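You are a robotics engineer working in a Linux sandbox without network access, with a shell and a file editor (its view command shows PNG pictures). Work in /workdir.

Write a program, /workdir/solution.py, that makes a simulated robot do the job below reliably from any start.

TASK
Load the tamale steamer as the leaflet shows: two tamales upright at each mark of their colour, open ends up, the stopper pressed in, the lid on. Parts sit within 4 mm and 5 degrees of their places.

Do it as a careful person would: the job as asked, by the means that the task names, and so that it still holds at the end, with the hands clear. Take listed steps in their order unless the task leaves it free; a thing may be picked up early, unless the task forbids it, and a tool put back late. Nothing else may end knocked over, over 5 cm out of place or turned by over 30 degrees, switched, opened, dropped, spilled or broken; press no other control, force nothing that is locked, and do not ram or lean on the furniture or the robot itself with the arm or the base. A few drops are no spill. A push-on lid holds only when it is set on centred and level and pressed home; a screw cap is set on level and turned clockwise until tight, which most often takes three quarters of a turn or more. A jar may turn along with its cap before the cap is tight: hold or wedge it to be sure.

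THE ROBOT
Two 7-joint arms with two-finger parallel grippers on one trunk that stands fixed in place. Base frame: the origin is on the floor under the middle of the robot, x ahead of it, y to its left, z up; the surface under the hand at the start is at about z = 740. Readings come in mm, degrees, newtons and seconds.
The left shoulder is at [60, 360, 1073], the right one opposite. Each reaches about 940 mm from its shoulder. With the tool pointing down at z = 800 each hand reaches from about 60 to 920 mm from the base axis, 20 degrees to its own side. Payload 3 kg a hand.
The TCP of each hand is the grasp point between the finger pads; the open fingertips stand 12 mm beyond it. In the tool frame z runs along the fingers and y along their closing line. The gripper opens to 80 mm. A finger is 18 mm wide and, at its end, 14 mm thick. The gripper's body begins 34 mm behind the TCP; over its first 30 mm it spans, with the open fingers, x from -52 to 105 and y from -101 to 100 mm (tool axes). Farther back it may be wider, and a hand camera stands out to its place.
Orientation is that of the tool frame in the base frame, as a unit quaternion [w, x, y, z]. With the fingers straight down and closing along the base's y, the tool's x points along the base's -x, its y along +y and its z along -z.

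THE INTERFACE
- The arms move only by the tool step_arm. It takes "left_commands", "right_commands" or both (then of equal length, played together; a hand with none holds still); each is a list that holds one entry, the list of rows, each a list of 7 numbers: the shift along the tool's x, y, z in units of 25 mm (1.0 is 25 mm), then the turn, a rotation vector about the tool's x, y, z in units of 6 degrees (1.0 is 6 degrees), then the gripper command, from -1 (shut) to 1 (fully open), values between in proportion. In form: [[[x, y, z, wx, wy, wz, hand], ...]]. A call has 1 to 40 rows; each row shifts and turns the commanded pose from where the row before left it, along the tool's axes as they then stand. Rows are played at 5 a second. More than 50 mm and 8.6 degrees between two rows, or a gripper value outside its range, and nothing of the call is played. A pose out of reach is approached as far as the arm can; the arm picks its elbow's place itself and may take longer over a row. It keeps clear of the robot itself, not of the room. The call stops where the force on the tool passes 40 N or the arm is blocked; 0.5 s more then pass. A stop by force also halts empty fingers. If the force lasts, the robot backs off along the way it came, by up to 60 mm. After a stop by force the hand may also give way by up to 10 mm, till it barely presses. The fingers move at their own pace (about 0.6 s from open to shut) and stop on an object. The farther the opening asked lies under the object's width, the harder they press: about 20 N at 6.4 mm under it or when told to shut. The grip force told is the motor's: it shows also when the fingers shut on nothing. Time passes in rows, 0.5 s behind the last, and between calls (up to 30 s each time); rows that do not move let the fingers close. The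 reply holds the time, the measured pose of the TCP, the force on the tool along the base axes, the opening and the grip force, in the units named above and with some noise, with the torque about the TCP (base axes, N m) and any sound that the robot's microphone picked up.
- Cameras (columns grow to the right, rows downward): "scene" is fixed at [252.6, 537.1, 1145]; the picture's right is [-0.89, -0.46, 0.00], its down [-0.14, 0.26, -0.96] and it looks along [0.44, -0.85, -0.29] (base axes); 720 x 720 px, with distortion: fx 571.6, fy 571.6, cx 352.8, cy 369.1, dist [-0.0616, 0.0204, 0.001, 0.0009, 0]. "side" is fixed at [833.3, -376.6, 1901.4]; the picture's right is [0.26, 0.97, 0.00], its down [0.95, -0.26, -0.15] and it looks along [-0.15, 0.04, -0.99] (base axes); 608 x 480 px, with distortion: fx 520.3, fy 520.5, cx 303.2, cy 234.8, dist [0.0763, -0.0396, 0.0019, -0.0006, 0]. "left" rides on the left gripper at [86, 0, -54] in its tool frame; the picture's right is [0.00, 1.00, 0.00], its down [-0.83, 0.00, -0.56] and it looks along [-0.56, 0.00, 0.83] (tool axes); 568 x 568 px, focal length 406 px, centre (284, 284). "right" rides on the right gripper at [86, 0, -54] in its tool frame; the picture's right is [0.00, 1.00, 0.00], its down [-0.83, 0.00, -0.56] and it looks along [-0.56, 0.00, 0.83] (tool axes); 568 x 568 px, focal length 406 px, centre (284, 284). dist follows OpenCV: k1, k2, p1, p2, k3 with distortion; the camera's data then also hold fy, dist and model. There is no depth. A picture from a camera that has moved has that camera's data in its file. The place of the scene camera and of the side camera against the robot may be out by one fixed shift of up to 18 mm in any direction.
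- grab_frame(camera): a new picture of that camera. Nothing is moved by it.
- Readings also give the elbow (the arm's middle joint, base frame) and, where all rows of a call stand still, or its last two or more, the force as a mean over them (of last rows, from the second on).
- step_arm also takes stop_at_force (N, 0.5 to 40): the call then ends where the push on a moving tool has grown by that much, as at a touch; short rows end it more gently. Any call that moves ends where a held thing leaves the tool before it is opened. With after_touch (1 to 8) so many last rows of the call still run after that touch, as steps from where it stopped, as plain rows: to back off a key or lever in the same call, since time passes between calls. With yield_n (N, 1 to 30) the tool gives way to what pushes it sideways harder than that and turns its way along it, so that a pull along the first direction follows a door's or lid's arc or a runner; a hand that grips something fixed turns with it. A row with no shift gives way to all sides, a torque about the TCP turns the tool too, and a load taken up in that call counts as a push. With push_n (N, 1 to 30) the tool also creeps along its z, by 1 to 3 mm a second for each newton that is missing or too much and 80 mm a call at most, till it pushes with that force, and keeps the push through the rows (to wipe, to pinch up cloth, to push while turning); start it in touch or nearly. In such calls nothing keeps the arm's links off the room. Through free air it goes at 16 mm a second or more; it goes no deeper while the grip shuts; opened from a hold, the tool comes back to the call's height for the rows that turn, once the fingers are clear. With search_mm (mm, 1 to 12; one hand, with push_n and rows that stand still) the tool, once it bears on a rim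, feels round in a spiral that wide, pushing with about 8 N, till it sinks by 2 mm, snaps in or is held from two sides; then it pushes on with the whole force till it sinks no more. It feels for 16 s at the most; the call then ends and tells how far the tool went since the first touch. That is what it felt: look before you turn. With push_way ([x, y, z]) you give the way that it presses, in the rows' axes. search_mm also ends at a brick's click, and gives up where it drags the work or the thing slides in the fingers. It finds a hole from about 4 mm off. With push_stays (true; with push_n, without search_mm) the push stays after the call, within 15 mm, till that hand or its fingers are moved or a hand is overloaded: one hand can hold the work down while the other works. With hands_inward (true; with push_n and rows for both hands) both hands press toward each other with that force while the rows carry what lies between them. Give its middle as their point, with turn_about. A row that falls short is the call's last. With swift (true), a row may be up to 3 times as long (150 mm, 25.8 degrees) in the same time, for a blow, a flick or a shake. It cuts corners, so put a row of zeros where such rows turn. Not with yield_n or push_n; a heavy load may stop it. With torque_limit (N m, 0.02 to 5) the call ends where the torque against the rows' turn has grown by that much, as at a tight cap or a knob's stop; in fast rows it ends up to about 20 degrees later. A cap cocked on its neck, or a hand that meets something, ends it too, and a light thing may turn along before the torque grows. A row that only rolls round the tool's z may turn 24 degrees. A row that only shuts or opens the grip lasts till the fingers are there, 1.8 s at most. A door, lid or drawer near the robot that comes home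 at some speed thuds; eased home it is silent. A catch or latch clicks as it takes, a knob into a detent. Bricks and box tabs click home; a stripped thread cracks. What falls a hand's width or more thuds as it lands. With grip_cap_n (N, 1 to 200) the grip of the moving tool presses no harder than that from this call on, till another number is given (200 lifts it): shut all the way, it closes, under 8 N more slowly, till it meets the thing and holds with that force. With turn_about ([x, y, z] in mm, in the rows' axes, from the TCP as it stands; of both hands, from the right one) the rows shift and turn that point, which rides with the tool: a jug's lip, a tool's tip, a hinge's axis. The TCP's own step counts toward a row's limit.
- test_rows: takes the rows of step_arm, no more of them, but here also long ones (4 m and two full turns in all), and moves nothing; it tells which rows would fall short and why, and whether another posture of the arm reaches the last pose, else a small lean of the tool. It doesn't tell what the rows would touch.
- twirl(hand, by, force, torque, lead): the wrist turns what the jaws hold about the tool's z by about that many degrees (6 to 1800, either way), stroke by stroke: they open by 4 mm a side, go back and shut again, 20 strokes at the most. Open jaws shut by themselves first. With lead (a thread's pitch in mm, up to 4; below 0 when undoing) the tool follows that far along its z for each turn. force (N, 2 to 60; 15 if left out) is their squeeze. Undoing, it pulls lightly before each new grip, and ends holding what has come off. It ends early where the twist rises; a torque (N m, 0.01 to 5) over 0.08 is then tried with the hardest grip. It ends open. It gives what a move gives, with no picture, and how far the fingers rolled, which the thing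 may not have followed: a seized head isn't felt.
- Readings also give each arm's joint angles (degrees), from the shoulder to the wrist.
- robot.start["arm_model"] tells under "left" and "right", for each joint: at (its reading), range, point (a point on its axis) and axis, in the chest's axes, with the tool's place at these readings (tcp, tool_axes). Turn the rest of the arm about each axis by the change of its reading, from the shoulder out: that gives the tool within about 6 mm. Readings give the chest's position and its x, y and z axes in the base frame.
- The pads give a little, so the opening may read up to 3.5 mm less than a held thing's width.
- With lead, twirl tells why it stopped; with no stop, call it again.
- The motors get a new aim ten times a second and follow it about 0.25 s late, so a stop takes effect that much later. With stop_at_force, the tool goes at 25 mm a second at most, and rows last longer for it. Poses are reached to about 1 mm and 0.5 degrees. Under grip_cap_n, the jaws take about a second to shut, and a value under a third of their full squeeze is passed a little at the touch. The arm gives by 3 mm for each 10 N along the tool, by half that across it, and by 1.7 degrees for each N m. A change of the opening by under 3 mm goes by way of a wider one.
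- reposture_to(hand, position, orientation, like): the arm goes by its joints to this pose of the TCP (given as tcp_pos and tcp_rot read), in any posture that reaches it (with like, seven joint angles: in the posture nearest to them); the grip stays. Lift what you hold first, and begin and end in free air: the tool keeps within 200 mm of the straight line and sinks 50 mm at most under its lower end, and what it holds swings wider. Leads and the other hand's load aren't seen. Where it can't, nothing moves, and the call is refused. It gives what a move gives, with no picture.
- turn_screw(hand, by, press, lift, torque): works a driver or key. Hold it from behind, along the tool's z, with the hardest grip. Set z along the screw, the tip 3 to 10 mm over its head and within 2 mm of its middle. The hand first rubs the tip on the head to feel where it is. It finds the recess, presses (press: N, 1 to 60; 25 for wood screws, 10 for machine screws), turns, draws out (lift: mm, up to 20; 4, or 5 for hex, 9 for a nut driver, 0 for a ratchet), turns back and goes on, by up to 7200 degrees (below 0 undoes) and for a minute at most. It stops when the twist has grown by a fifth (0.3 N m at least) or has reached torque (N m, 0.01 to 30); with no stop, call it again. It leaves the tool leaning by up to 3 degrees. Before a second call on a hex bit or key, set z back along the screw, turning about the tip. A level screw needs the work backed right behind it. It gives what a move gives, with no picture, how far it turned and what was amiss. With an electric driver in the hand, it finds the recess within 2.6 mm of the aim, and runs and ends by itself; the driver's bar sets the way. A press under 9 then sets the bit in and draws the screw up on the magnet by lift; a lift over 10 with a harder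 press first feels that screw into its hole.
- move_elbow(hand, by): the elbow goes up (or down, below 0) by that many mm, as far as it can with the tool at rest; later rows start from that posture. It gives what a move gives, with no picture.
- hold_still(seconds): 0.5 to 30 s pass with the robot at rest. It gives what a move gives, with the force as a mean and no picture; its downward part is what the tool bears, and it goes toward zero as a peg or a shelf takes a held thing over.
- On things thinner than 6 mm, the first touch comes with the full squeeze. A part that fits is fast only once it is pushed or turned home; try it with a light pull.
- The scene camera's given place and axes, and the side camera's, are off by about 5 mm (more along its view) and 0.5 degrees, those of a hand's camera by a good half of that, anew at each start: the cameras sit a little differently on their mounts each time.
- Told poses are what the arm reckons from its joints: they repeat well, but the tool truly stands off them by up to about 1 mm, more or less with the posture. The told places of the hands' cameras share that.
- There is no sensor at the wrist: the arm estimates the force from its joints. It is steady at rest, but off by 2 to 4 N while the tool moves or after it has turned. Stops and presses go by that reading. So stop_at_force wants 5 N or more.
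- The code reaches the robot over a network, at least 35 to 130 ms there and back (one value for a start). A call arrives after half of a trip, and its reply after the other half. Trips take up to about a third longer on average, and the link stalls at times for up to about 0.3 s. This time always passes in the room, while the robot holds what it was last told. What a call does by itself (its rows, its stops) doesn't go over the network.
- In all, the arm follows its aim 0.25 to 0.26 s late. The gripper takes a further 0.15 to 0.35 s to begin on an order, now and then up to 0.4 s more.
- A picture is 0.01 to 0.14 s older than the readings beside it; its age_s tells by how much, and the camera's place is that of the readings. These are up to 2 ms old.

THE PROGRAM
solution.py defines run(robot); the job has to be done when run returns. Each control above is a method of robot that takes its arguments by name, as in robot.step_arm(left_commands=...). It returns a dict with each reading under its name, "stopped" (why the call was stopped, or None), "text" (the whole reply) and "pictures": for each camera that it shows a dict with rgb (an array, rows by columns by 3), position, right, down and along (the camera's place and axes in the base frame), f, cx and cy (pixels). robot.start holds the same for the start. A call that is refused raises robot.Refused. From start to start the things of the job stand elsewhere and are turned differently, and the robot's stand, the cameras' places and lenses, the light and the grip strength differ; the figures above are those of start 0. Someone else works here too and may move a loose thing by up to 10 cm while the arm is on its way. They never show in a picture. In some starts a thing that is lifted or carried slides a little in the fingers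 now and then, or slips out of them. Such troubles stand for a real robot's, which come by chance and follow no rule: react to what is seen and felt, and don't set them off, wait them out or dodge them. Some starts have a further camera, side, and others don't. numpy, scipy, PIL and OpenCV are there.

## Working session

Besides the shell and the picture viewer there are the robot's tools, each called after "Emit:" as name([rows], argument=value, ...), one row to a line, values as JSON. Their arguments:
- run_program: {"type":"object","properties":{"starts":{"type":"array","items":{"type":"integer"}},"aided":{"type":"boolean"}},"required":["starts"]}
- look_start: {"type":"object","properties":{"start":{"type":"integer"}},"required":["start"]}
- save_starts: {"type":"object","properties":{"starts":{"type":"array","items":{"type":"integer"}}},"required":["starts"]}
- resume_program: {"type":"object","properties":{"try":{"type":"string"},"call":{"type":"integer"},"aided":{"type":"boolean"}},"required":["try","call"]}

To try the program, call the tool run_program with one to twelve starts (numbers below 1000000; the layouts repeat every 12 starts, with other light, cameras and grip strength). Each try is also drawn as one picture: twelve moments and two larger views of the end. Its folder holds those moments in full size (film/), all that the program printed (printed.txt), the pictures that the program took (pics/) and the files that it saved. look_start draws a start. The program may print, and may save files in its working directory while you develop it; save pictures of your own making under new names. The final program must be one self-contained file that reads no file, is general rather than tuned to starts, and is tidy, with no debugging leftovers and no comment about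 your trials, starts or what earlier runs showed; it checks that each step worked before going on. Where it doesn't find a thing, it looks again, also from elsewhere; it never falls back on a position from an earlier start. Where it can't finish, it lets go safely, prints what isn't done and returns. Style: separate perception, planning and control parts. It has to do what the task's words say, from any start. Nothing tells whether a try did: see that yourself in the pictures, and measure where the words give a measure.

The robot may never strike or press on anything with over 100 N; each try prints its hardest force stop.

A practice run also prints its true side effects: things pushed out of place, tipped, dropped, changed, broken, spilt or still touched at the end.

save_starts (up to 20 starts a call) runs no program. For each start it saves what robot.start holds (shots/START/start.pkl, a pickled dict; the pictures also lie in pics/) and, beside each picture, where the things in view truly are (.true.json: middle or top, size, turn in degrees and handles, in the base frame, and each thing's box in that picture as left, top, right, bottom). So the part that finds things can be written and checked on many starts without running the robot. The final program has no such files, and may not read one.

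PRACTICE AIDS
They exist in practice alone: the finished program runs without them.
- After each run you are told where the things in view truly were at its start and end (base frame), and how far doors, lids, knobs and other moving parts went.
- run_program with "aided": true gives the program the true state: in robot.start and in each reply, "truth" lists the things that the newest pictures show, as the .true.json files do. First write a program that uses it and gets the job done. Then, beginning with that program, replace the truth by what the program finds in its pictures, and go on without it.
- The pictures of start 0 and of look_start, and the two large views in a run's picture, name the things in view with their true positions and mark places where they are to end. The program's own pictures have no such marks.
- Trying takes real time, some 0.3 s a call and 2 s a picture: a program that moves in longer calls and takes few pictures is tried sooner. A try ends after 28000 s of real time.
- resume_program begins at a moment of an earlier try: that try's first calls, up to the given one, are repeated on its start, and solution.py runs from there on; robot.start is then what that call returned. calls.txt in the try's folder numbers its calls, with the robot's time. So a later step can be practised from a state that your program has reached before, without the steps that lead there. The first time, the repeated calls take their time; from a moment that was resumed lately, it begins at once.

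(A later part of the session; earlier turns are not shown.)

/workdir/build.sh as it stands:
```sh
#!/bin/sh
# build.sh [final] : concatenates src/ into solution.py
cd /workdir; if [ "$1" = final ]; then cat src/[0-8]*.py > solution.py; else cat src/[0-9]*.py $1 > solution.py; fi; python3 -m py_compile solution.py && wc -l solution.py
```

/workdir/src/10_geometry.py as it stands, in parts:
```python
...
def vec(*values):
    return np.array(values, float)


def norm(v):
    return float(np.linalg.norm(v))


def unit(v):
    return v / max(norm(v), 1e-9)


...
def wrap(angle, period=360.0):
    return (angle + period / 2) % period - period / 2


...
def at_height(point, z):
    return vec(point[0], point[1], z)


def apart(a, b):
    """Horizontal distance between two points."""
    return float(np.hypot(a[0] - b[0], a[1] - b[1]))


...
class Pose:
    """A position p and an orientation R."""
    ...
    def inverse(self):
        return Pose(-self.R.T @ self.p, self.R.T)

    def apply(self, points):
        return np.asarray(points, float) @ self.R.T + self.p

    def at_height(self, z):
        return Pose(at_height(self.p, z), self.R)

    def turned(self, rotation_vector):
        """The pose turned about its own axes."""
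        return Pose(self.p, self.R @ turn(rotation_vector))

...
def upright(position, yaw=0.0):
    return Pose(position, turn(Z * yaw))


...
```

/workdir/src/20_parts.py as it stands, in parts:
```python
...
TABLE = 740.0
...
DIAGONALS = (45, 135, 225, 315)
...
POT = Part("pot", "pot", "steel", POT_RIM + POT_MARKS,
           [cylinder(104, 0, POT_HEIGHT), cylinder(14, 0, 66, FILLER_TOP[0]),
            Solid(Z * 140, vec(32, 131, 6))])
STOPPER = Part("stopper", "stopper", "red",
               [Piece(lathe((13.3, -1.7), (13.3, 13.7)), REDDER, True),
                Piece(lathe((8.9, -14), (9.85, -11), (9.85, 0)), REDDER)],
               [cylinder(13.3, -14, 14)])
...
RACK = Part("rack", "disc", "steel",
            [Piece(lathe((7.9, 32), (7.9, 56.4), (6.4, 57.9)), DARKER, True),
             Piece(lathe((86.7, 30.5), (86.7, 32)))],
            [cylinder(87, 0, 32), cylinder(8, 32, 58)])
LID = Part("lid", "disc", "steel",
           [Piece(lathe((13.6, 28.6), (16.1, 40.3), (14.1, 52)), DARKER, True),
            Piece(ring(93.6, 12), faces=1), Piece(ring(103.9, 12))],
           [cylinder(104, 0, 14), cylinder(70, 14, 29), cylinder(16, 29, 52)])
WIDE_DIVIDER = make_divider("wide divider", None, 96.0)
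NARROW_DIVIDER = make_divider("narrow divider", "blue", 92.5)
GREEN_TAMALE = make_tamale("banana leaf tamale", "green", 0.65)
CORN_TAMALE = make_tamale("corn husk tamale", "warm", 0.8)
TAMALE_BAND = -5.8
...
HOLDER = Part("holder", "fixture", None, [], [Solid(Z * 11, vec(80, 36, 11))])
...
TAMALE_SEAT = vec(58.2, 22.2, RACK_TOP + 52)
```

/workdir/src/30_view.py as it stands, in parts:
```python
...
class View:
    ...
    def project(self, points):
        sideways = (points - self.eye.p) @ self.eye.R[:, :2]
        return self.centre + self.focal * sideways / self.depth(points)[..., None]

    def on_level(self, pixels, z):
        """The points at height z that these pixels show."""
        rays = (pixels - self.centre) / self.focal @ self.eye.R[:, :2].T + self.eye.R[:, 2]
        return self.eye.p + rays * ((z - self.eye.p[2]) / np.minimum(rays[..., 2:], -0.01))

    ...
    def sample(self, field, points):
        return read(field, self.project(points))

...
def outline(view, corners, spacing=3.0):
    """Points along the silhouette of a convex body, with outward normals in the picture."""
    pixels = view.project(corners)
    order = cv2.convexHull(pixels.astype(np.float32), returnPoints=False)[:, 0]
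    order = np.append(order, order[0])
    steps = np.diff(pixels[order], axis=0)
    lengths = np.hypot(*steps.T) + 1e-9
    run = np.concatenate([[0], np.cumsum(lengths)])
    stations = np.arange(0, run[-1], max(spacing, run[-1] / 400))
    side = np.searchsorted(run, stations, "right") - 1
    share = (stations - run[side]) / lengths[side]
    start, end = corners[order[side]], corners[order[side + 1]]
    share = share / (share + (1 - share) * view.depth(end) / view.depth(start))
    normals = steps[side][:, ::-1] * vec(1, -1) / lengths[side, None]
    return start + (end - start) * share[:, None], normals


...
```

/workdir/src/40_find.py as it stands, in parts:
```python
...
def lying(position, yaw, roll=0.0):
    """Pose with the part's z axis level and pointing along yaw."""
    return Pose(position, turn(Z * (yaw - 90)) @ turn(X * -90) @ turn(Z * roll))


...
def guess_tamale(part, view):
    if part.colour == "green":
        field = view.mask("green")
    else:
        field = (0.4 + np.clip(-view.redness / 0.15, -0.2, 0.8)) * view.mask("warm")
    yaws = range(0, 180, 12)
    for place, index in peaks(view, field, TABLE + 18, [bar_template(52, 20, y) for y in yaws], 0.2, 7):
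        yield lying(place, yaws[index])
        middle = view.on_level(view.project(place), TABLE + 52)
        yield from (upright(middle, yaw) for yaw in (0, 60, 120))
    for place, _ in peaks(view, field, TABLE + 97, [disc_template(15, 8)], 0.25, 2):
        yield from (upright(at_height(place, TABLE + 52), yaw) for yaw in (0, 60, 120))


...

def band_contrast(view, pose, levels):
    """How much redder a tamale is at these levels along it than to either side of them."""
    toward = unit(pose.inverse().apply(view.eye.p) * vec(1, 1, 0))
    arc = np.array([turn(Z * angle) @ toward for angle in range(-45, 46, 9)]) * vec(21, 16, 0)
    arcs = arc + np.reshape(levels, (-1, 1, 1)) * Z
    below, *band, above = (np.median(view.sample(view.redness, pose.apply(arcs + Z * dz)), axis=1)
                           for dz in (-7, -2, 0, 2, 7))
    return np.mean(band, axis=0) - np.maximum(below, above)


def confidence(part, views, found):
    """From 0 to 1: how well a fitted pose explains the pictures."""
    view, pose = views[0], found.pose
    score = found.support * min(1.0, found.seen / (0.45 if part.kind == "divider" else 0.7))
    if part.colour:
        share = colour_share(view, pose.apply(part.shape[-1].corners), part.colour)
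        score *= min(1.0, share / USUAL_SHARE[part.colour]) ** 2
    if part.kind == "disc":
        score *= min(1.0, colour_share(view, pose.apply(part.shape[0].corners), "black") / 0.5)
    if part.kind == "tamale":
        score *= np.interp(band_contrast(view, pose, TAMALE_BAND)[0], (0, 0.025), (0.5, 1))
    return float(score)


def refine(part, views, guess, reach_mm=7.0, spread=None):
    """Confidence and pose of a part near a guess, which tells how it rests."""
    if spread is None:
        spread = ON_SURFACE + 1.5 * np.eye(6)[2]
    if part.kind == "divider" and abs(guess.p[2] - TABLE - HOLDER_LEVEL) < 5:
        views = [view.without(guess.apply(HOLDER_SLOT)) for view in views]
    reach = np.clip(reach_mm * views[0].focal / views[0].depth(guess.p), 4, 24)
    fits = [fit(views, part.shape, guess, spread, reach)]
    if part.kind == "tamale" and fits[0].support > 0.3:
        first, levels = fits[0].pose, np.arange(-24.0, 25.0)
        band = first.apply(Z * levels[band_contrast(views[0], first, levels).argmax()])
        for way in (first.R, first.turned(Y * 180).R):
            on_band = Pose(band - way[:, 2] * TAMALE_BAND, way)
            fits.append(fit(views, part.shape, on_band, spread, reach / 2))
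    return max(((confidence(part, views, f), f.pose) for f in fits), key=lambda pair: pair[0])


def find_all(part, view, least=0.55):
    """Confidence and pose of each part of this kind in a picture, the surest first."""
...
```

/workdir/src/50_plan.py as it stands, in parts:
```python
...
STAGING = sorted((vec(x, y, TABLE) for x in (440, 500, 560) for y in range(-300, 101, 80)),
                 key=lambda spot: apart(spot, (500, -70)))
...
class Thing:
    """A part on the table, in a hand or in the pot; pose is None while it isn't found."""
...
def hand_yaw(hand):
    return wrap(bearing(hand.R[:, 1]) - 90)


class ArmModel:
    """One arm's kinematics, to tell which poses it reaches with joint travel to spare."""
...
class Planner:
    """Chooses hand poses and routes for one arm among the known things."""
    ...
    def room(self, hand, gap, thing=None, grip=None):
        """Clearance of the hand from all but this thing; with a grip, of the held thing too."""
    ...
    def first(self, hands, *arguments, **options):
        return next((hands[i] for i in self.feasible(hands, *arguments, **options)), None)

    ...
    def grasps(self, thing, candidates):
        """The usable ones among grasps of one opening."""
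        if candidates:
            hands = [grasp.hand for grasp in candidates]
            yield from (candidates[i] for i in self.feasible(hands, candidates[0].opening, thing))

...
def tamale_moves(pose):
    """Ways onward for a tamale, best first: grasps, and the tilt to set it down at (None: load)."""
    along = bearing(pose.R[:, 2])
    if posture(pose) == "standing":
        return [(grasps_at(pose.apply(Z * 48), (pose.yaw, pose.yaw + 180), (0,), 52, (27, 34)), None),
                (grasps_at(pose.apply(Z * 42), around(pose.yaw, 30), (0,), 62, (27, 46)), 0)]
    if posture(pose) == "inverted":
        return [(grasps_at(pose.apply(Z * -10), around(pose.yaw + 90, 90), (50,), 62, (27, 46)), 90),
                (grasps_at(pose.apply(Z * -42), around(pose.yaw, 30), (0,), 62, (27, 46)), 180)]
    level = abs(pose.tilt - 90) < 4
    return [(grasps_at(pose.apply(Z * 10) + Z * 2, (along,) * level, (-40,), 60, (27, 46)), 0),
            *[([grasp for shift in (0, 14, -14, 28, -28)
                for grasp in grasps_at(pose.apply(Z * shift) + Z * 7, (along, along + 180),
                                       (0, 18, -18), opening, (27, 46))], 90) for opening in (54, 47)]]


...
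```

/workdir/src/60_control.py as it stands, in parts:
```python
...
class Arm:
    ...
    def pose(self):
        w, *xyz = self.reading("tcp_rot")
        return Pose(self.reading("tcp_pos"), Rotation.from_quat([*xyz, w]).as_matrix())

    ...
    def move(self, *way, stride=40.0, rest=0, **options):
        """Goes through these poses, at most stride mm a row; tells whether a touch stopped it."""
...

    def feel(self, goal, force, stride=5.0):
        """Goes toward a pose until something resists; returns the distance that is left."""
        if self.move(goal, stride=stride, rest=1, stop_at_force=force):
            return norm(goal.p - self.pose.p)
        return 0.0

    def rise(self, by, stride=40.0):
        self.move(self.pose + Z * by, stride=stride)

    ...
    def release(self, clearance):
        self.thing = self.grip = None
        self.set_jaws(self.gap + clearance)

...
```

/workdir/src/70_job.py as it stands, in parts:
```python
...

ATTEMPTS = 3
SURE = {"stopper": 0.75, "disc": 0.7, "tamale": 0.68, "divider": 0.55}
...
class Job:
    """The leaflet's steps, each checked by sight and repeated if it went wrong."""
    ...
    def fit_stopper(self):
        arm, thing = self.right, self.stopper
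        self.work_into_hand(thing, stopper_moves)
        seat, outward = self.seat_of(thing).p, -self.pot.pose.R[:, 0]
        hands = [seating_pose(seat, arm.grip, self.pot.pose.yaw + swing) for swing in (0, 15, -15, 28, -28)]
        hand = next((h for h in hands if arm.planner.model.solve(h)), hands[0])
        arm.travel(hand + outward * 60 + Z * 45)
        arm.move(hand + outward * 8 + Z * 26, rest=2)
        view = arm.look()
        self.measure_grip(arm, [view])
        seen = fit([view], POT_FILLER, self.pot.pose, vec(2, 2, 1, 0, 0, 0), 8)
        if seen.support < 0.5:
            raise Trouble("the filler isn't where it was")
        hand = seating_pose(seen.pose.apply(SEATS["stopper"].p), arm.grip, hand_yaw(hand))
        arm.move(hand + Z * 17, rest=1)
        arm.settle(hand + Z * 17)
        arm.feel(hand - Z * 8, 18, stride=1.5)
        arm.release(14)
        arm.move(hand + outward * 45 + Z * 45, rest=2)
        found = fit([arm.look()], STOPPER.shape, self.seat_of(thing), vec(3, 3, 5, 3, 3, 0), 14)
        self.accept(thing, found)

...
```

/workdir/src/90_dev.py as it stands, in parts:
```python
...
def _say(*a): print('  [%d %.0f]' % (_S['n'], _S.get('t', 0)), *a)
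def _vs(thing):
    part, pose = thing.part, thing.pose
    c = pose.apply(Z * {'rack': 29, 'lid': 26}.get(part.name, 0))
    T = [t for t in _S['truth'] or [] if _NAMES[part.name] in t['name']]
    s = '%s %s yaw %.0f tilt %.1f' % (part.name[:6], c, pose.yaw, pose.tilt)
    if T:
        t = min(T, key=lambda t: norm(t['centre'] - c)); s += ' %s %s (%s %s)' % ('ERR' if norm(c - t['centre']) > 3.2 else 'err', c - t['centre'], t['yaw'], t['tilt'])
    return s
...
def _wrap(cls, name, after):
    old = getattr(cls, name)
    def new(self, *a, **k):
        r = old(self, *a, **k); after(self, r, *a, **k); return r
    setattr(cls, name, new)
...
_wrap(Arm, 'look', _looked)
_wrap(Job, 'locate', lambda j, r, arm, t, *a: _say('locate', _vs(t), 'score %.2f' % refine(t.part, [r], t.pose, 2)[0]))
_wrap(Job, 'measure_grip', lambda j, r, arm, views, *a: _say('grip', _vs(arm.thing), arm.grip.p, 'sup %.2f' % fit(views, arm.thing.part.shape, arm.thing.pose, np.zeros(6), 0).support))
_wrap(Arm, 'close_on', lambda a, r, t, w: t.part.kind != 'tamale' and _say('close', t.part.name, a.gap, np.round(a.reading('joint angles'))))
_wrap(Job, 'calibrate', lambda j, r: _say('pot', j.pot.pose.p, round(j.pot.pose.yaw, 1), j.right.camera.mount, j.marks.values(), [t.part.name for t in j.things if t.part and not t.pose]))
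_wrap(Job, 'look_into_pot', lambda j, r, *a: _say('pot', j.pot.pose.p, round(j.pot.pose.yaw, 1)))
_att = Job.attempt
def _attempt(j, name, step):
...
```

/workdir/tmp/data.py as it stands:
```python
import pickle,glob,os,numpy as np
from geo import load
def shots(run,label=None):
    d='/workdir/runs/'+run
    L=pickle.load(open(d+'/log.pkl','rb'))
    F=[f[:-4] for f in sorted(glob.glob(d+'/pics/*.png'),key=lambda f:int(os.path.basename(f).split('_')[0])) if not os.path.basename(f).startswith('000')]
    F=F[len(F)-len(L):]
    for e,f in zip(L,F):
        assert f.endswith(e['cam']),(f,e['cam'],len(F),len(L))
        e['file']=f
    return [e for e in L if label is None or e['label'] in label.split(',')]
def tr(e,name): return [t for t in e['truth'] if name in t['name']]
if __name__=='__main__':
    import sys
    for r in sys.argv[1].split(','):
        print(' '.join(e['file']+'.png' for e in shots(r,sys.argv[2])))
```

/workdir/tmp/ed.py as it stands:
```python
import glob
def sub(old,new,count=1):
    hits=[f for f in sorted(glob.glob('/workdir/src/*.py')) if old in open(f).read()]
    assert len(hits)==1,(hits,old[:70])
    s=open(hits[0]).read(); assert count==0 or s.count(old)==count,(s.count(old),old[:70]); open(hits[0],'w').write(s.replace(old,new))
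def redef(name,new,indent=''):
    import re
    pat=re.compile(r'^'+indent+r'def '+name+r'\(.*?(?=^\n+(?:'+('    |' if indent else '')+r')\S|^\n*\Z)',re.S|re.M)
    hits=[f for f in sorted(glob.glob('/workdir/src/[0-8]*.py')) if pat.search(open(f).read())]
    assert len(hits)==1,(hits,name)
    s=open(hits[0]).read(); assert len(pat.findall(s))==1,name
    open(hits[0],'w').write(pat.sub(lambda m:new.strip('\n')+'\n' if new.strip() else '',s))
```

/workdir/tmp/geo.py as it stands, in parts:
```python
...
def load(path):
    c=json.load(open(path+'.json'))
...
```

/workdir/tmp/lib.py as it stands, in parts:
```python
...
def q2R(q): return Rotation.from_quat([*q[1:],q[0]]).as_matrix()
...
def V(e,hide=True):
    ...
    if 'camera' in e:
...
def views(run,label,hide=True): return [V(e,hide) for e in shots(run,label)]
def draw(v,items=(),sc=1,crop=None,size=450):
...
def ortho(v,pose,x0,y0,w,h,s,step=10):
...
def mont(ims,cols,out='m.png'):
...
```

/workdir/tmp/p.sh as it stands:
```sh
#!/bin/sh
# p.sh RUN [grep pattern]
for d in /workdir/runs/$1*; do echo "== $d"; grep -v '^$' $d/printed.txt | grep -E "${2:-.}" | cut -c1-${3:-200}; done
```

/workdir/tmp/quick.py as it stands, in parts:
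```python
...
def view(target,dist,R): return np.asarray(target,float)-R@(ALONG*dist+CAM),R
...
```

View /workdir/tmp/m.png

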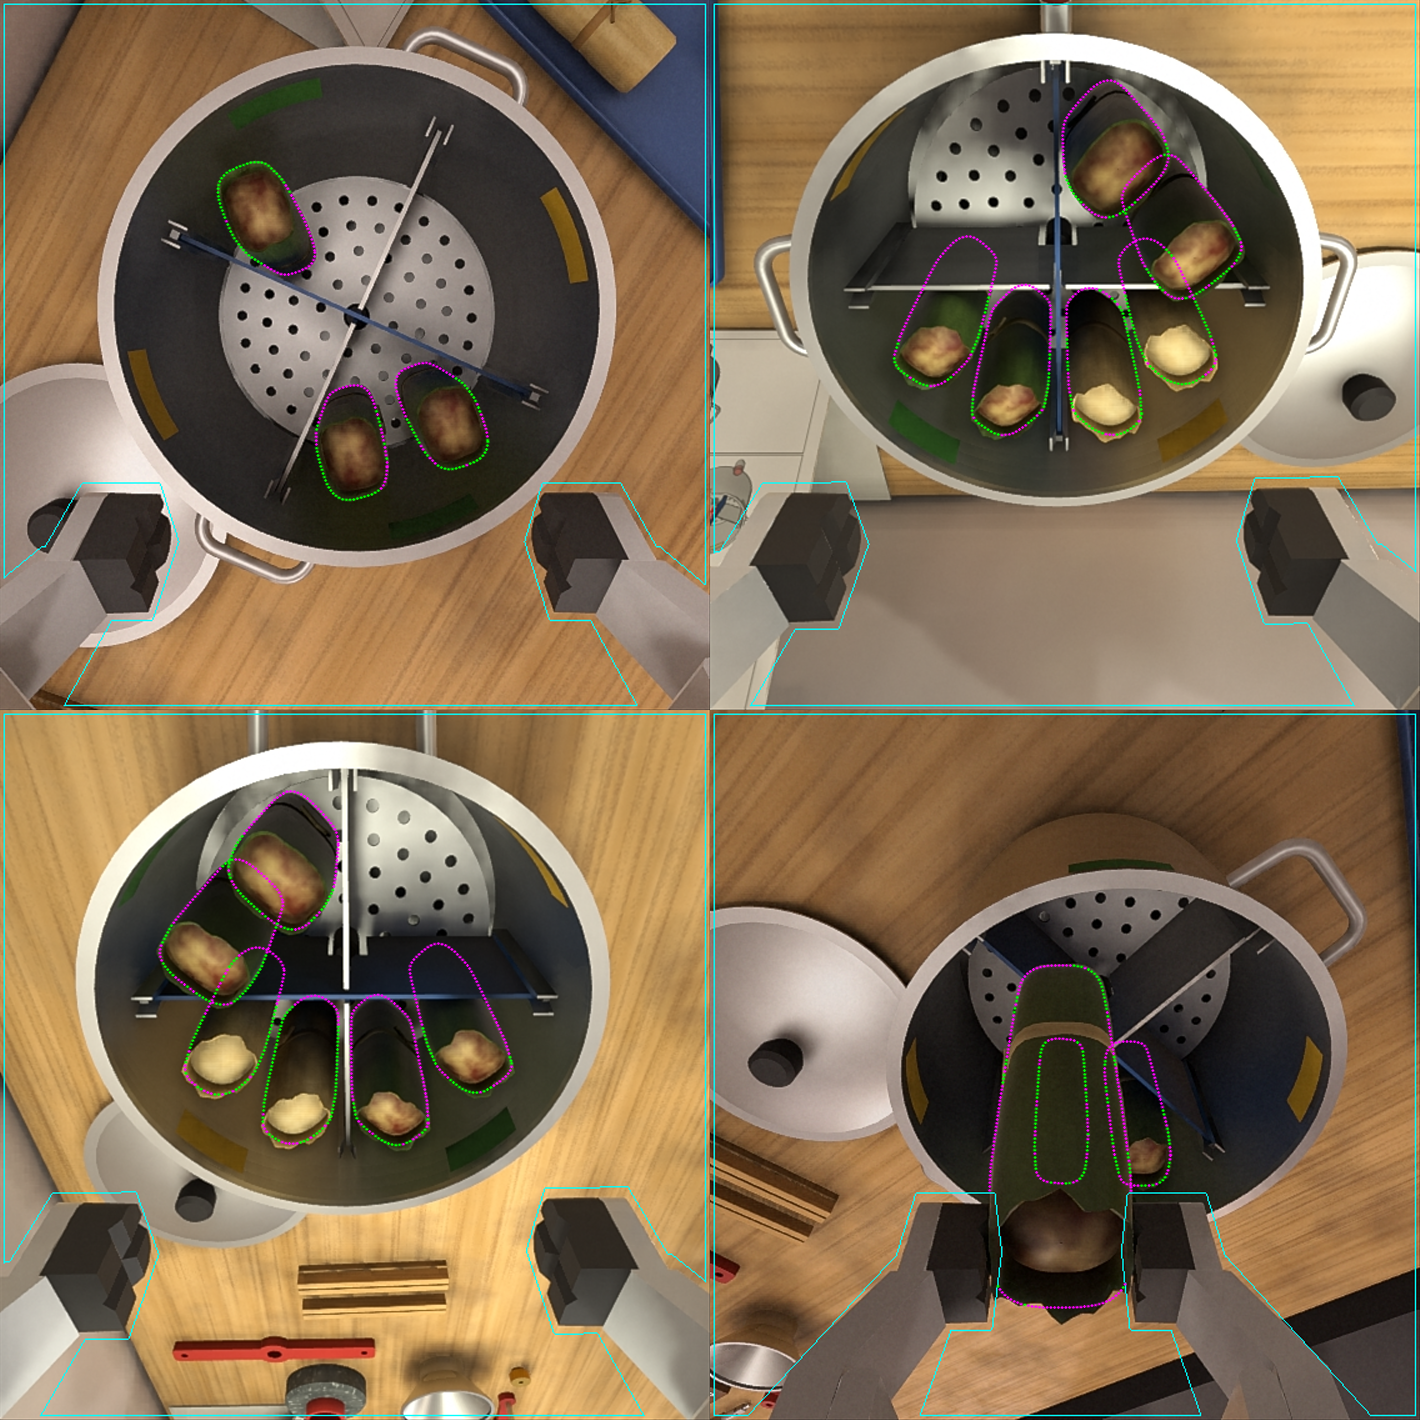

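```bash
cd /workdir/tmp; python3 - <<'E'
from ed import *
redef('band_contrast','''
def band_contrast(part, view, pose, levels):
    """How much redder a tamale is at these levels along it than to either side of them."""
    toward = unit(pose.inverse().apply(view.eye.p) * vec(1, 1, 0))
    girth = part.shape[0].corners * vec(1, 1, 0)
    arcs = girth[girth @ toward > 0.7 * np.linalg.norm(girth, axis=1)] + np.reshape(levels, (-1, 1, 1)) * Z
    below, *band, above = (np.median(view.sample(view.redness, pose.apply(arcs + Z * dz)), axis=1)
                           for dz in (-8, -2, 0, 2, 8))
    return np.mean(band, axis=0) - np.maximum(below, above)
''')
sub('band_contrast(view, pose, TAMALE_BAND)','band_contrast(part, view, pose, TAMALE_BAND)')
sub('''        band = first.apply(Z * levels[band_contrast(views[0], first, levels).argmax()])
        for way in (first.R, first.turned(Y * 180).R):
            on_band = Pose(band - way[:, 2] * TAMALE_BAND, way)
''','''        band = first.apply(Z * levels[band_contrast(part, views[0], first, levels).argmax()])
        for way in (first.R, first.turned(Y * 180).R):
            on_band = Pose(band - way[:, 2] * TAMALE_BAND, way).at_height(guess.p[2])
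''')
redef('feel','''
    def feel(self, goal, force, stride=5.0):
        """Goes toward a pose until something resists; returns the distance that is left."""
        with suppress(FellShort):
            if not self.move(goal, stride=stride, rest=1, stop_at_force=force):
                return 0.0
        return norm(goal.p - self.pose.p)
''','    ')
sub('''        arm.feel(hand - Z * 8, 18, stride=1.5)
        arm.release(14)
''','''        try:
            arm.feel(hand - Z * 9, 18, stride=1.5)
        finally:
            arm.release(14)
''')
sub('pose.apply(Z * 48), (pose.yaw','pose.apply(Z * 50), (pose.yaw')
sub('''_att = Job.attempt''','''def _seats(j, r, *a):
    out = []
    for t in _S['truth'] or []:
        if 'tamale' in t['name'] and apart(t['centre'], j.pot.pose.p) < 100:
            s = min([j.pot.pose * upright(Z * 0, d) * Pose(TAMALE_SEAT * vec(1, k, 1), np.diag([1, k, 1])) for d in DIAGONALS for k in (1, -1)], key=lambda s: norm(s.p - t['centre']))
            out.append('%s y%.0f t%s' % (s.inverse().apply(t['centre'])[:2], wrap(t['yaw'] - s.yaw, 180), t['tilt']))
    if out: _say('seats', *out)
_wrap(Job, 'look_into_pot', _seats)
_att = Job.attempt''')
E
cat > t2.py <<'E'
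from lib import *
for run in ('013_start21','012_start0','012_start14'):
    print(run,[(e['label'][:5],e['read']['right_finger_force'],e['read']['right_finger_gap'],e['read']['right_ft_force'][2]) for e in shots(run) if e['read']['right_finger_gap']<35][:12])
for v in [V(e) for e in shots('013_start21','locate') if e['n'] in (178,248,328,340,402,452)]:
    t=min(tr(v.e,'banana'),key=lambda t:apart(t['centre'],(500,-60))); p=upright(t['centre'],t['yaw'])
    sc,q=refine(GREEN_TAMALE,[v],p); print(sc,q.p,q.tilt)
ims=[]
for v in [V(e) for e in shots('013_start21') if e['n']>490][:4]:
    t=min(tr(v.e,'banana'),key=lambda t:apart(t['centre'],(500,-60))); print(v.e['label'],t['centre'],t['yaw'],t['tilt'])
    F=find_all(GREEN_TAMALE,v,.3); print([(round(s,2),p.p,round(p.tilt)) for s,p in F])
    ims.append(draw(v,[(GREEN_TAMALE.shape,p) for s,p in F],sc=.6))
mont(ims,4)
E
python3 t2.py
```

```text
013_start21 [('fit_s', 40.9, 25.7, -0.5), ('view_', 41.0, 14.9, -1.2), ('lower', 41.0, 14.9, -1.2), ('view_', 41.4, 1.4, -1.2), ('lower', 41.4, 1.4, -1.2), ('view_', 40.9, 1.4, -1.1), ('lower', 40.9, 1.4, -1.1), ('load_', 40.8, 30.2, -0.1), ('load_', 40.8, 31.9, -1.9), ('load_', 36.3, 29.0, -0.6)]
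012_start0 [('fit_s', 19.9, 25.5, -2.7), ('view_', 19.9, 15.3, -2.7), ('lower', 19.9, 15.3, -2.7), ('view_', 15.1, 0.0, 0.4), ('lower', 15.1, 0.0, 0.4)]
012_start14 [('fit_s', 28.8, 26.0, -1.6), ('view_', 28.9, 15.1, -2.0), ('lower', 28.9, 15.1, -2.0)]
0.8682634730538922 [499.78 -60.67 792.02] 8.537736462515939e-07
0.8562874251497006 [501.11 -59.5  792.16] 0.0
0.8571428571428571 [500.92 -58.73 792.75] 0.0
0.8539325842696629 [ 499.91 -139.26  792.52] 0.0
0.8855421686746988 [499.54 -59.05 792.06] 0.0
0.8554216867469879 [500.29 -59.4  792.07] 0.0
locate [489.0, -67.0, 761.0] -171.0 90
[(0.88, array([486.91, -68.17, 756.85]), 90)]
locate [489.0, -67.0, 761.0] -171.0 90
[(0.52, array([494.23, -70.81, 758.4 ]), 90)]
search [489.0, -67.0, 761.0] -171.0 90
[(0.61, array([483.89, -67.58, 758.28]), 90), (0.36, array([ 936.73, -268.62,  792.03]), 0)]
search [489.0, -67.0, 761.0] -171.0 90
[]
```

View /workdir/tmp/m.png

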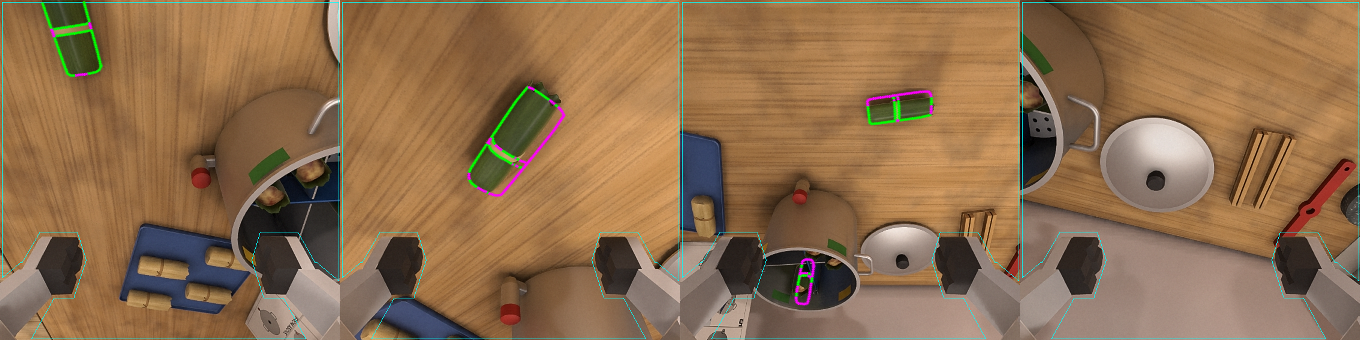

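```bash
cd /workdir/tmp; python3 - <<'E'
from ed import *
sub('''        yield lying(place, yaws[index])
''','''        yield lying(place, yaws[index])
        yield lying(view.on_level(view.project(place), TABLE + 22), yaws[index], 90)
''')
sub("ATTEMPTS = 3","ATTEMPTS = 4")
sub("_wrap(Arm, 'close_on'","0 and _wrap(Arm, 'close_on'")
sub("""lambda j, r, arm, t, *a: _say('locate',""","""lambda j, r, arm, t, *a: ('ERR' in _vs(t) or refine(t.part, [r], t.pose, 2)[0] < .76) and _say('locate',""")
E
cd ..; ./build.sh
```

```text
1555 solution.py
```

Emit:
run_program(starts=[14,21], aided=true)

```text
start 14: the program ran to its end; ended at 668 s after 356 calls; force stops 0; side effects: none; picture: runs/014_start14/film.png
truly, at the start (base frame, mm): steaming rack middle [459.0, -214.0, 769.0], turned 179.0 degrees; wide divider middle [617.0, 116.0, 788.0], turned -36.0 degrees; narrow divider middle [645.0, 155.0, 788.0], turned -36.0 degrees; banana leaf tamale middle [539.0, -436.0, 760.0], turned -92.0 degrees; banana leaf tamale middle [663.0, -518.0, 760.0], turned -96.0 degrees; corn husk tamale middle [534.0, -506.0, 760.0], turned -93.0 degrees; corn husk tamale middle [524.0, -645.0, 760.0], turned -95.0 degrees; banana leaf tamale middle [529.0, -574.0, 760.0], turned -92.0 degrees; banana leaf tamale middle [653.0, -656.0, 760.0], turned -96.0 degrees; corn husk tamale middle [669.0, -446.0, 760.0], turned -93.0 degrees; corn husk tamale middle [659.0, -586.0, 760.0], turned -95.0 degrees; steamer lid middle [852.0, -1.0, 766.0], turned -89.0 degrees; filler stopper middle [551.0, -51.0, 754.0], turned 46.0 degrees; divider holder middle [631.0, 136.0, 751.0], turned -36.0 degrees
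truly, at the end (base frame, mm): steaming rack middle [772.0, -238.0, 773.0], turned -164.0 degrees; wide divider middle [773.0, -237.0, 816.0], turned -83.0 degrees; narrow divider middle [773.0, -237.0, 816.0], turned -173.0 degrees; banana leaf tamale middle [712.0, -220.0, 828.0], turned 143.0 degrees; banana leaf tamale middle [743.0, -182.0, 828.0], turned 142.0 degrees; corn husk tamale middle [534.0, -506.0, 760.0], turned -93.0 degrees; corn husk tamale middle [524.0, -645.0, 760.0], turned -95.0 degrees; banana leaf tamale middle [832.0, -254.0, 828.0], turned 143.0 degrees; banana leaf tamale middle [805.0, -294.0, 828.0], turned 142.0 degrees; corn husk tamale middle [669.0, -446.0, 760.0], turned -93.0 degrees; corn husk tamale middle [659.0, -586.0, 760.0], turned -95.0 degrees; steamer lid middle [852.0, -1.0, 766.0], turned -89.0 degrees; filler stopper middle [648.0, -252.0, 792.0], turned 33.0 degrees; crank nut middle [545.0, 380.0, 748.0], turned -90.0 degrees; mill crank middle [547.0, 493.0, 777.0], turned -87.0 degrees; corn hopper middle [650.0, 370.0, 767.0], turned -90.0 degrees

start 21: the program ran to its end; ended at 1106 s after 606 calls; force stops 0; side effects: ts lid is still touched; picture: runs/014_start21/film.png
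truly, at the start (base frame, mm): steaming rack middle [396.0, -89.0, 769.0], turned -1.0 degrees; wide divider middle [818.0, 134.0, 788.0], turned 9.0 degrees; narrow divider middle [811.0, 181.0, 788.0], turned 9.0 degrees; banana leaf tamale middle [613.0, -451.0, 760.0], turned -102.0 degrees; banana leaf tamale middle [721.0, -552.0, 760.0], turned -106.0 degrees; corn husk tamale middle [596.0, -518.0, 760.0], turned -103.0 degrees; corn husk tamale middle [562.0, -654.0, 760.0], turned -105.0 degrees; banana leaf tamale middle [580.0, -584.0, 760.0], turned -102.0 degrees; banana leaf tamale middle [688.0, -686.0, 760.0], turned -106.0 degrees; corn husk tamale middle [739.0, -483.0, 760.0], turned -103.0 degrees; corn husk tamale middle [705.0, -618.0, 760.0], turned -105.0 degrees; steamer lid middle [875.0, -20.0, 766.0], turned -90.0 degrees; filler stopper middle [589.0, -360.0, 754.0], turned 59.0 degrees; steamer pot middle [747.0, -240.0, 820.0], turned -90.0 degrees; tamale tray middle [650.0, -568.0, 746.0], turned -104.0 degrees
truly, at the end (base frame, mm): steaming rack middle [766.0, -238.0, 773.0], turned 10.0 degrees; wide divider middle [767.0, -238.0, 816.0], turned -90.0 degrees; narrow divider middle [767.0, -238.0, 816.0], turned -180.0 degrees; banana leaf tamale middle [710.0, -214.0, 828.0], turned 136.0 degrees; banana leaf tamale middle [825.0, -262.0, 828.0], turned 135.0 degrees; corn husk tamale middle [791.0, -179.0, 828.0], turned 45.0 degrees; corn husk tamale middle [710.0, -262.0, 828.0], turned 47.0 degrees; banana leaf tamale middle [741.0, -180.0, 828.0], turned 136.0 degrees; banana leaf tamale middle [793.0, -296.0, 828.0], turned 136.0 degrees; corn husk tamale middle [826.0, -213.0, 828.0], turned 46.0 degrees; corn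 husk tamale middle [744.0, -296.0, 828.0], turned 43.0 degrees; steamer lid middle [766.0, -238.0, 950.0], turned -92.0 degrees; filler stopper middle [641.0, -239.0, 793.0], turned 117.0 degrees; steamer pot middle [749.0, -238.0, 820.0], turned -90.0 degrees; divider holder middle [814.0, 159.0, 751.0], turned 10.0 degrees; tamale tray middle [650.0, -568.0, 746.0], turned -104.0 degrees
```

```bash
cd /workdir; tmp/p.sh 014 . 170 | grep -v -E 'seats|STEP' | head -150; for d in runs/014*; do grep seats $d/printed.txt | tail -1; done
```

```text
== /workdir/runs/014_start14
  [16 32] pot [ 764.9 -239.7  739.4] 0.2 [ 0.3  2.5  0.7 -0.1 -0.  -0.1] dict_values([[135, 315], [45, 225]]) []
  [29 50] grip stoppe [ 631.3 -240.3  819.1] yaw -19 tilt 0.7 err [ 0.3 -0.3  0.1] (27.0 0) [5.  0.  7.7] sup 0.91
  [33 58] !! step_arm right [639.0, -239.6, 801.0] [ 30.  37. -15. 134.   7. -24.  13.] ['heard: snap']
accept stopper [-0.8  0.1  0.7] 0.3934196516606875 0.6538143832003698 1.0
  [47 80] grip rack [ 765.1 -239.6  951.3] yaw 10 tilt 0.5 err [ 0.1  0.4 -0.7] (-171.0 0) [-0.1  0.  56.7] sup 0.82
  [56 99] pot [ 764.8 -239.1  739.3] -0.1
accept rack [0.1 0.  6.7] 1.1990191017160123 0.9351145038167938 1.0
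  [70 124] grip wide d [590.6  -9.7 942.1] yaw -50 tilt 0.7 err [-0.4  0.3  0.1] (-50.0 0) [-56.5  -0.4  57.6] sup 0.93
  [79 139] grip wide d [ 765.2 -240.1  961. ] yaw -90 tilt 1.7 err [ 0.2 -1.1 -2. ] (-90.0 1) [-15.2  -0.8  38.9] sup 0.80
  [91 161] pot [ 764.9 -238.7  739.6] 0.0
accept wide divider [-0.1  0.3 -0.1] 0.0 0.909118835013662 1.0
  [101 181] grip narrow [588.9  -9.5 939.3] yaw -50 tilt 0.4 err [-0.1  0.5 -0.7] (-50.0 0) [-55.3  -0.2  59.9] sup 0.97
  [110 198] grip narrow [ 765.3 -239.2  962.6] yaw -180 tilt 1.2 err [ 0.3 -1.2 -1.4] (-180.0 0) [-16.1  -0.8  36.9] sup 0.85
  [118 218] pot [ 765.  -238.4  739.7] 0.1
accept narrow divider [-1.1  0.6  0.8] 0.0 0.9137931034482759 1.0
  [146 268] locate banana [501.1 -59.  791.5] yaw 44 tilt 0.3 err [ 0.1 -0.  -0.5] (45.0 0) score 0.73
  [156 285] grip banana [ 706.8 -215.   973.7] yaw 135 tilt 0.3 err [-0.2  1.  -0.3] (137.0 1) [ 0.7 -0.4 49.8] sup 0.58
  [169 306] pot [ 764.1 -238.6  739.4] 0.4
  [197 364] !! reposture_to right [421.2, -399.8, 1101.0] [ -6. -34.  -0. 147.  -0.  67.  -6.] []
  [206 380] grip banana [ 739.9 -182.2  974.1] yaw 135 tilt 0.8 err [-0.1 -0.2  0.1] (136.0 0) [ 1.   0.1 49.2] sup 0.56
  [216 398] pot [ 764.2 -238.2  739.4] 0.4
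  [260 489] !! reposture_to right [419.5, -401.4, 1100.4] [ -6. -35.   0. 147.  -0.  67.  -6.] []
  [272 508] grip banana [ 822.7 -261.7  970.5] yaw 136 tilt 1.9 err [-0.3  1.3 -2.5] (136.0 1) [-0.3 -0.3 50.8] sup 0.56
  [283 527] pot [ 766.1 -238.   739.4] 1.3
  [312 586] !! reposture_to right [417.9, -400.4, 1099.5] [ -6. -35.  -0. 148.   0.  67.  -6.] []
  [321 602] grip banana [ 790.5 -294.1  970.5] yaw 136 tilt 0.4 ERR [-1.5  1.9 -4.5] (137.0 0) [-0.9 -0.4 52.9] sup 0.67
  [332 622] pot [ 766.3 -237.9  739.6] 1.3
corn husk tamale 1: the fingers met something on the way to the corn husk tamale
corn husk tamale 1: the fingers met something on the way to the corn husk tamale
corn husk tamale 1: the fingers met something on the way to the corn husk tamale
corn husk tamale 1: the fingers met something on the way to the corn husk tamale
Not done: corn husk tamale 1, corn husk tamale 2, corn husk tamale 3, corn husk tamale 4, lid
== /workdir/runs/014_start21
  [16 31] pot [ 764.9 -240.4  740. ] 0.1 [ 0.8  2.3 -7.2  0.1 -0.1  0.1] dict_values([[135, 315], [45, 225]]) []
  [37 67] grip stoppe [ 629.5 -241.3  820.3] yaw 64 tilt 5.7 err [-0.5 -0.3  0.3] (114.0 0) [ 6.7 -0.1  6.8] sup 0.96
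accept stopper [-0.9  0.5  1.3] 1.7301110909698632 0.7464796634136155 1.0
  [56 96] grip rack [ 765.1 -239.5  951.9] yaw 11 tilt 0.3 err [ 0.1 -0.5 -0.1] (9.0 0) [-0.3 -0.  56.4] sup 0.85
  [65 114] pot [ 765.1 -239.8  740.1] -0.2
accept rack [ 0.2 -1.6  4.5] 1.7154976811112213 0.8221343873517787 1.0
  [76 136] grip wide d [590.8  -9.9 939.2] yaw -50 tilt 0.1 err [-0.2 -0.9  0.2] (-49.0 0) [-56.3  -0.1  59.9] sup 0.93
  [85 150] grip wide d [ 765.1 -239.3  962. ] yaw -90 tilt 0.1 err [ 0.1 -0.3  0. ] (-90.0 0) [-16.2  -0.1  38.3] sup 0.86
  [93 168] pot [ 765.1 -239.7  740.3] -0.2
accept wide divider [-0.6  0.3  0.7] 8.537736462515939e-07 0.6652360515021459 1.0
  [103 190] grip narrow [589.9  -9.8 938.5] yaw -50 tilt 0.5 err [-0.1 -0.8  0.5] (-49.0 0) [-55.   -0.   60.3] sup 0.98
  [116 210] grip narrow [ 765.6 -239.7  963.3] yaw -180 tilt 0.8 err [-0.4 -0.7  0.3] (-180.0 0) [-15.5  -0.1  37.2] sup 0.87
  [124 232] !! reposture_to left [422.1, 381.3, 1098.5] [ -4. -34.   0. 148.   0.  67.  -4.] []
  [126 237] pot [ 765.2 -239.8  740.2] -0.2
accept narrow divider [-0.8  0.3  1.2] 8.537736462515939e-07 0.8733624454148472 1.0
  [165 302] grip banana [ 709.1 -216.9  970.7] yaw 134 tilt 1.1 err [ 0.1 -0.9  1.7] (134.0 1) [ 1.2 -0.  51.5] sup 0.75
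  [175 319] pot [ 764.7 -239.7  740.2] 0.1
  [211 383] grip banana [ 741.  -181.2  974.8] yaw 135 tilt 0.6 err [ 0.  -0.2  0.8] (136.0 0) [ 1.  -0.  48.9] sup 0.73
  [225 404] pot [ 765.  -239.1  739.9] -0.1
  [257 465] !! reposture_to right [418.7, -400.4, 1098.3] [ -7. -35.   0. 148.   0.  67.  -7.] []
  [266 481] grip banana [ 823.6 -264.   972.6] yaw 135 tilt 0.8 err [-0.4 -1.  -0.4] (134.0 0) [ 0.   0.3 50.2] sup 0.66
  [277 499] pot [ 765.6 -239.2  740.1] 0.2
  [306 558] !! reposture_to right [419.3, -399.6, 1100.3] [ -6. -35.   0. 148.   0.  67.  -6.] []
  [316 575] grip banana [ 790.5 -296.   974. ] yaw 135 tilt 1.0 err [-0.5 -0.  -1. ] (136.0 0) [-0.2 -0.3 50.6] sup 0.68
  [326 592] pot [ 765.3 -239.2  740.2] 0.2
  [353 648] !! reposture_to right [419.1, -399.7, 1100.3] [ -6. -35.  -0. 148.  -0.  67.  -6.] []
  [365 665] grip corn h [ 788.9 -181.7  976. ] yaw 45 tilt 0.2 err [-0.1 -0.7  1. ] (45.0 0) [ 1.3  0.2 48.9] sup 0.91
  [377 685] pot [ 765.5 -238.4  740.1] 0.5
  [386 704] !! step_arm right [501.0, -58.3, 830.2] [ 18.  22.  16. 130. -12.  30. -17.] ['heard: thud', 'stopped in row 19 (right hand): the held thing left the tool; th
corn husk tamale 2: the corn husk tamale slipped out of the right hand
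  [404 745] !! reposture_to right [420.6, -399.8, 1099.1] [ -6. -34.   0. 148.   0.  67.  -6.] []
  [415 763] grip corn h [ 823.  -214.3  974.2] yaw 45 tilt 0.3 err [ 0.  -1.3  1.2] (45.0 0) [ 0.4 -0.3 49. ] sup 0.88
  [430 786] pot [ 766.6 -238.2  740. ] 0.3
  [436 799] !! step_arm right [704.1, -618.3, 822.6] [-18.  44.  -4.  92.   4.  44.  -9.] ['stopped in row 4 (right hand): the held thing left the tool; the commanded pos
corn husk tamale 3: the corn husk tamale slipped out of the right hand
  [465 847] !! step_arm right [502.9, -62.4, 835.6] [ -36.   53.   60.  122.   -4.   46. -109.] ['stopped in row 16 (right hand): the held thing left the tool; the comman
corn husk tamale 3: the corn husk tamale slipped out of the right hand
  [469 860] !! reposture_to right [420.4, -401.0, 1099.8] [ -6. -34.  -0. 147.   0.  67.  -6.] []
  [487 896] !! reposture_to right [420.2, -400.2, 1100.6] [ -6. -35.   0. 147.  -0.  67.  -6.] []
corn husk tamale 3: the corn husk tamale slipped out of the right hand
  [498 912] !! step_arm right [500.1, -59.2, 886.5] [ 13.  15.  21. 130.  -9.  36.  16.] ['stopped in row 1 (right hand): the held thing left the tool; the commanded pose
clearing the right hand: the right arm was stopped: stopped in row 1 (right hand): the held thing left the tool; the commanded pose is now the measured one
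  [510 929] grip corn h [ 741.9 -296.   976.4] yaw 45 tilt 0.2 err [-0.1 -1.   1.4] (43.0 0) [ 0.2  0.1 47.6] sup 0.91
  [518 945] pot [ 766.5 -238.3  740.1] 0.3
  [544 1000] !! reposture_to right [418.6, -400.1, 1100.8] [ -6. -35.   0. 148.  -0.  67.  -6.] []
  [556 1018] grip corn h [ 709.4 -263.9  975.2] yaw 45 tilt 0.4 err [-0.6 -0.9  1.2] (47.0 0) [ 0.2 -0.6 47.8] sup 0.91
  [571 1041] pot [ 766.4 -238.3  740. ] 0.3
Traceback (most recent call last):
  File "solution.py", line 1553, in run
    try: _run(_Robot(robot))
         ~~~~^^^^^^^^^^^^^^^
  File "solution.py", line 1491, in run
    while steps and job.attempt(*steps[0]):
                    ~~~~~~~~~~~^^^^^^^^^^^
  File "solution.py", line 1549, in _attempt
    return _att(j, name, step)
  File "solution.py", line 1135, in attempt
    step()
    ~~~~^^
  File "solution.py", line 1130, in <lambda>
    yield "lid", lambda: self.fit_disc(self.lid)
                         ~~~~~~~~~~~~~^^^^^^^^^^
  File "solution.py", line 1390, in fit_disc
    self.lower_into_pot(self.pot.pose.yaw + 55)
    ~~~~~~~~~~~~~~~~~~~^^^^^^^^^^^^^^^^^^^^^^^^
  File "solution.py", line 1330, in lower_into_pot
    self.measure_grip(arm, [self.view_from_the_side(), arm.look()], 0.35)
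    ~~~~~~~~~~~~~~~~~^^^^^^^^^^^^^^^^^^^^^^^^^^^^^^^^^^^^^^^^^^^^^^^^^^^^
  File "solution.py", line 1526, in new
    r = old(self, *a, **k); after(self, r, *a, **k); return r
  File "solution.py", line 1261, in measure_grip
    found = max((fit(views, arm.thing.part.shape, arm.pose * arm.grip, SLIDE, reach, arm.pose)
  File "solution.py", line 1261, in <genexpr>
    found = max((fit(views, arm.thing.part.shape, arm.pose * arm.grip, SLIDE, reach, arm.pose)
                 ~~~^^^^^^^^^^^^^^^^^^^^^^^^^^^^^^^^^^^^^^^^^^^^^^^^^^^^^^^^^^^^^^^^^^^^^^^^^^
  File "solution.py", line 426, in fit
    blocks = [outline_equations(view, shape, pose, pivot, width) for view in views]
              ~~~~~~~~~~~~~~~~~^^^^^^^^^^^^^^^^^^^^^^^^^^^^^^^^^
  File "solution.py", line 404, in outline_equations
    points, normals, offsets, strengths, total = match_outline(view, shape, pose, reach)
                                                 ~~~~~~~~~~~~~^^^^^^^^^^^^^^^^^^^^^^^^^^
  File "solution.py", line 380, in match_outline
    points, normals = outline(view, corners)
                      ~~~~~~~^^^^^^^^^^^^^^^
  File "solution.py", line 348, in outline
    share = (stations - run[side]) / lengths[side]
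                                     ~~~~~~~^^^^^^
IndexError: index 72 is out of bounds for axis 0 with size 72
  [332 622] seats [-0.9  2.2] y2 t0 [-1.3  2.2] y1 t0 [-1.3  1.7] y2 t0 [3.3 0.7] y1 t0
  [571 1041] seats [-1.   0.2] y1 t0 [0.1 2.2] y-0 t0 [1.3 2. ] y-0 t0 [-1.7  1.2] y2 t0 [0.9 1.4] y1 t0 [1.3 0.1] y1 t0 [1.7 2.4] y1 t0 [-1.5  2.5] y-2 t0
```

```bash
cd /workdir/tmp; python3 - <<'E'
from ed import *
sub('stations = np.arange(0, run[-1], max','stations = np.arange(0, run[-1] * 0.9999, max')
E
cat > t2.py <<'E'
from lib import *
for run in ('013_start21','014_start14','014_start21'):
  for e in shots(run,'load_tamale'):
    r=e['read']; h=Pose(r['right_tcp_pos'],q2R(r['right_tcp_rot'])); t=max(tr(e,'tamale'),key=lambda t:t['centre'][2])
    print(run[-2:],t['name'][:4],h.inverse().apply(t['centre']),round(wrap(t['yaw']-hand_yaw(h),180)),t['tilt'],r['right_finger_gap'],r['right_finger_force'],(h.R[:2,2]*57.3))
st=pickle.load(open('../shots/1/start.pkl','rb'))
PARTS={p.name:p for p in (POT,STOPPER,RACK,LID,WIDE_DIVIDER,NARROW_DIVIDER,GREEN_TAMALE,CORN_TAMALE,HOLDER)}
e=[e for e in shots('014_start14','locate') if 'corn' in e['step']][0]
T=[]
for n,p,R,s in e['things']:
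    if n in PARTS: T.append(Thing(PARTS[n],Pose(p,R))); T[-1].seated=s
P=Planner(ArmModel(st,'right'),T); th=min([t for t in T if t.part is CORN_TAMALE],key=lambda t:apart(t.pose.p,STAGING[0]))
for c,tilt in tamale_moves(th.pose):
    g=next(P.grasps(th,c),None); print(th.pose.p,tilt,g and (g.hand.p,g.hand.R[:,2],P.room(g.hand,54,th)))
E
python3 t2.py
```

```text
21 bana [-0.09 -0.83 46.9 ] 0 0 30.2 40.8 [-0.15 -0.06]
21 bana [ 1.48 -0.48 43.  ] -6 1 31.9 40.8 [0.28 0.38]
21 bana [ 0.13 -0.48 52.4 ] 0 0 29.0 36.3 [-0.44 -0.21]
14 bana [ 1.58  0.15 49.51] 2 1 30.1 28.9 [-0.47 -0.55]
14 bana [ 0.9  -0.13 49.3 ] 1 0 29.8 29.2 [0.19 0.17]
14 bana [ 0.86  0.37 48.29] 1 1 30.0 29.0 [-0.42  0.79]
14 bana [ 1.45 -0.03 48.39] 1 0 30.0 29.2 [-0.55 -0.15]
21 bana [ 0.44 -0.58 53.2 ] 0 1 29.0 41.4 [0.3  0.12]
21 bana [ 0.82 -0.12 49.71] 1 0 30.0 40.7 [ 0.27 -0.24]
21 bana [-0.35 -0.64 49.8 ] -1 0 29.8 40.9 [ 0.23 -0.34]
21 bana [ 0.21 -0.64 49.6 ] 1 0 29.8 41.1 [ 0. -0.]
21 corn [ 0.68  0.6  49.89] 0 0 29.3 41.3 [0.47 0.07]
21 corn [-0.45  0.57 50.2 ] 0 0 29.3 40.7 [-0.36 -0.03]
21 corn [-0.65  0.72 49.  ] -2 0 29.5 40.7 [0.06 0.15]
21 corn [-0.78 -0.4  48.99] 2 0 29.5 41.0 [-0.51  0.04]
[ 668.36 -445.7   758.76] 0 (array([ 678.34, -446.25,  760.76]), array([-0.64,  0.04, -0.77]), np.float64(5.414893831700709))
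[ 668.36 -445.7   758.76] 90 (array([ 668.36, -445.7 ,  765.76]), array([ 0.,  0., -1.]), np.float64(18.579513468845022))
[ 668.36 -445.7   758.76] 90 (array([ 668.36, -445.7 ,  765.76]), array([ 0.,  0., -1.]), np.float64(18.579513468845022))
```

```bash
cd /workdir/tmp; cat > t2.py <<'E'
from lib import *
names={}
for f in glob.glob('../shots/*/pics/*.true.json'):
    J=json.load(open(f)); J=J if isinstance(J,list) else list(J.values())[0]
    for t in J: names.setdefault(t['name'],[]).append(t.get('centre') or t.get('middle') or t.get('top'))
for n,c in names.items(): print(n,np.min(c,0),np.max(c,0))
ims=[]
for run in ('014_start21','014_start14'):
    v=views(run,'look_into_pot')[-1]; ims.append(ortho(v,v.th['pot']*Pose(Z*134),-105,-105,210,210,3.3,35))
mont(ims,2)
E
python3 t2.py
```

```text
Traceback (most recent call last):
  File "/workdir/tmp/t2.py", line 5, in <module>
    for t in J: names.setdefault(t['name'],[]).append(t.get('centre') or t.get('middle') or t.get('top'))
             ^
TypeError: 'float' object is not iterable
```

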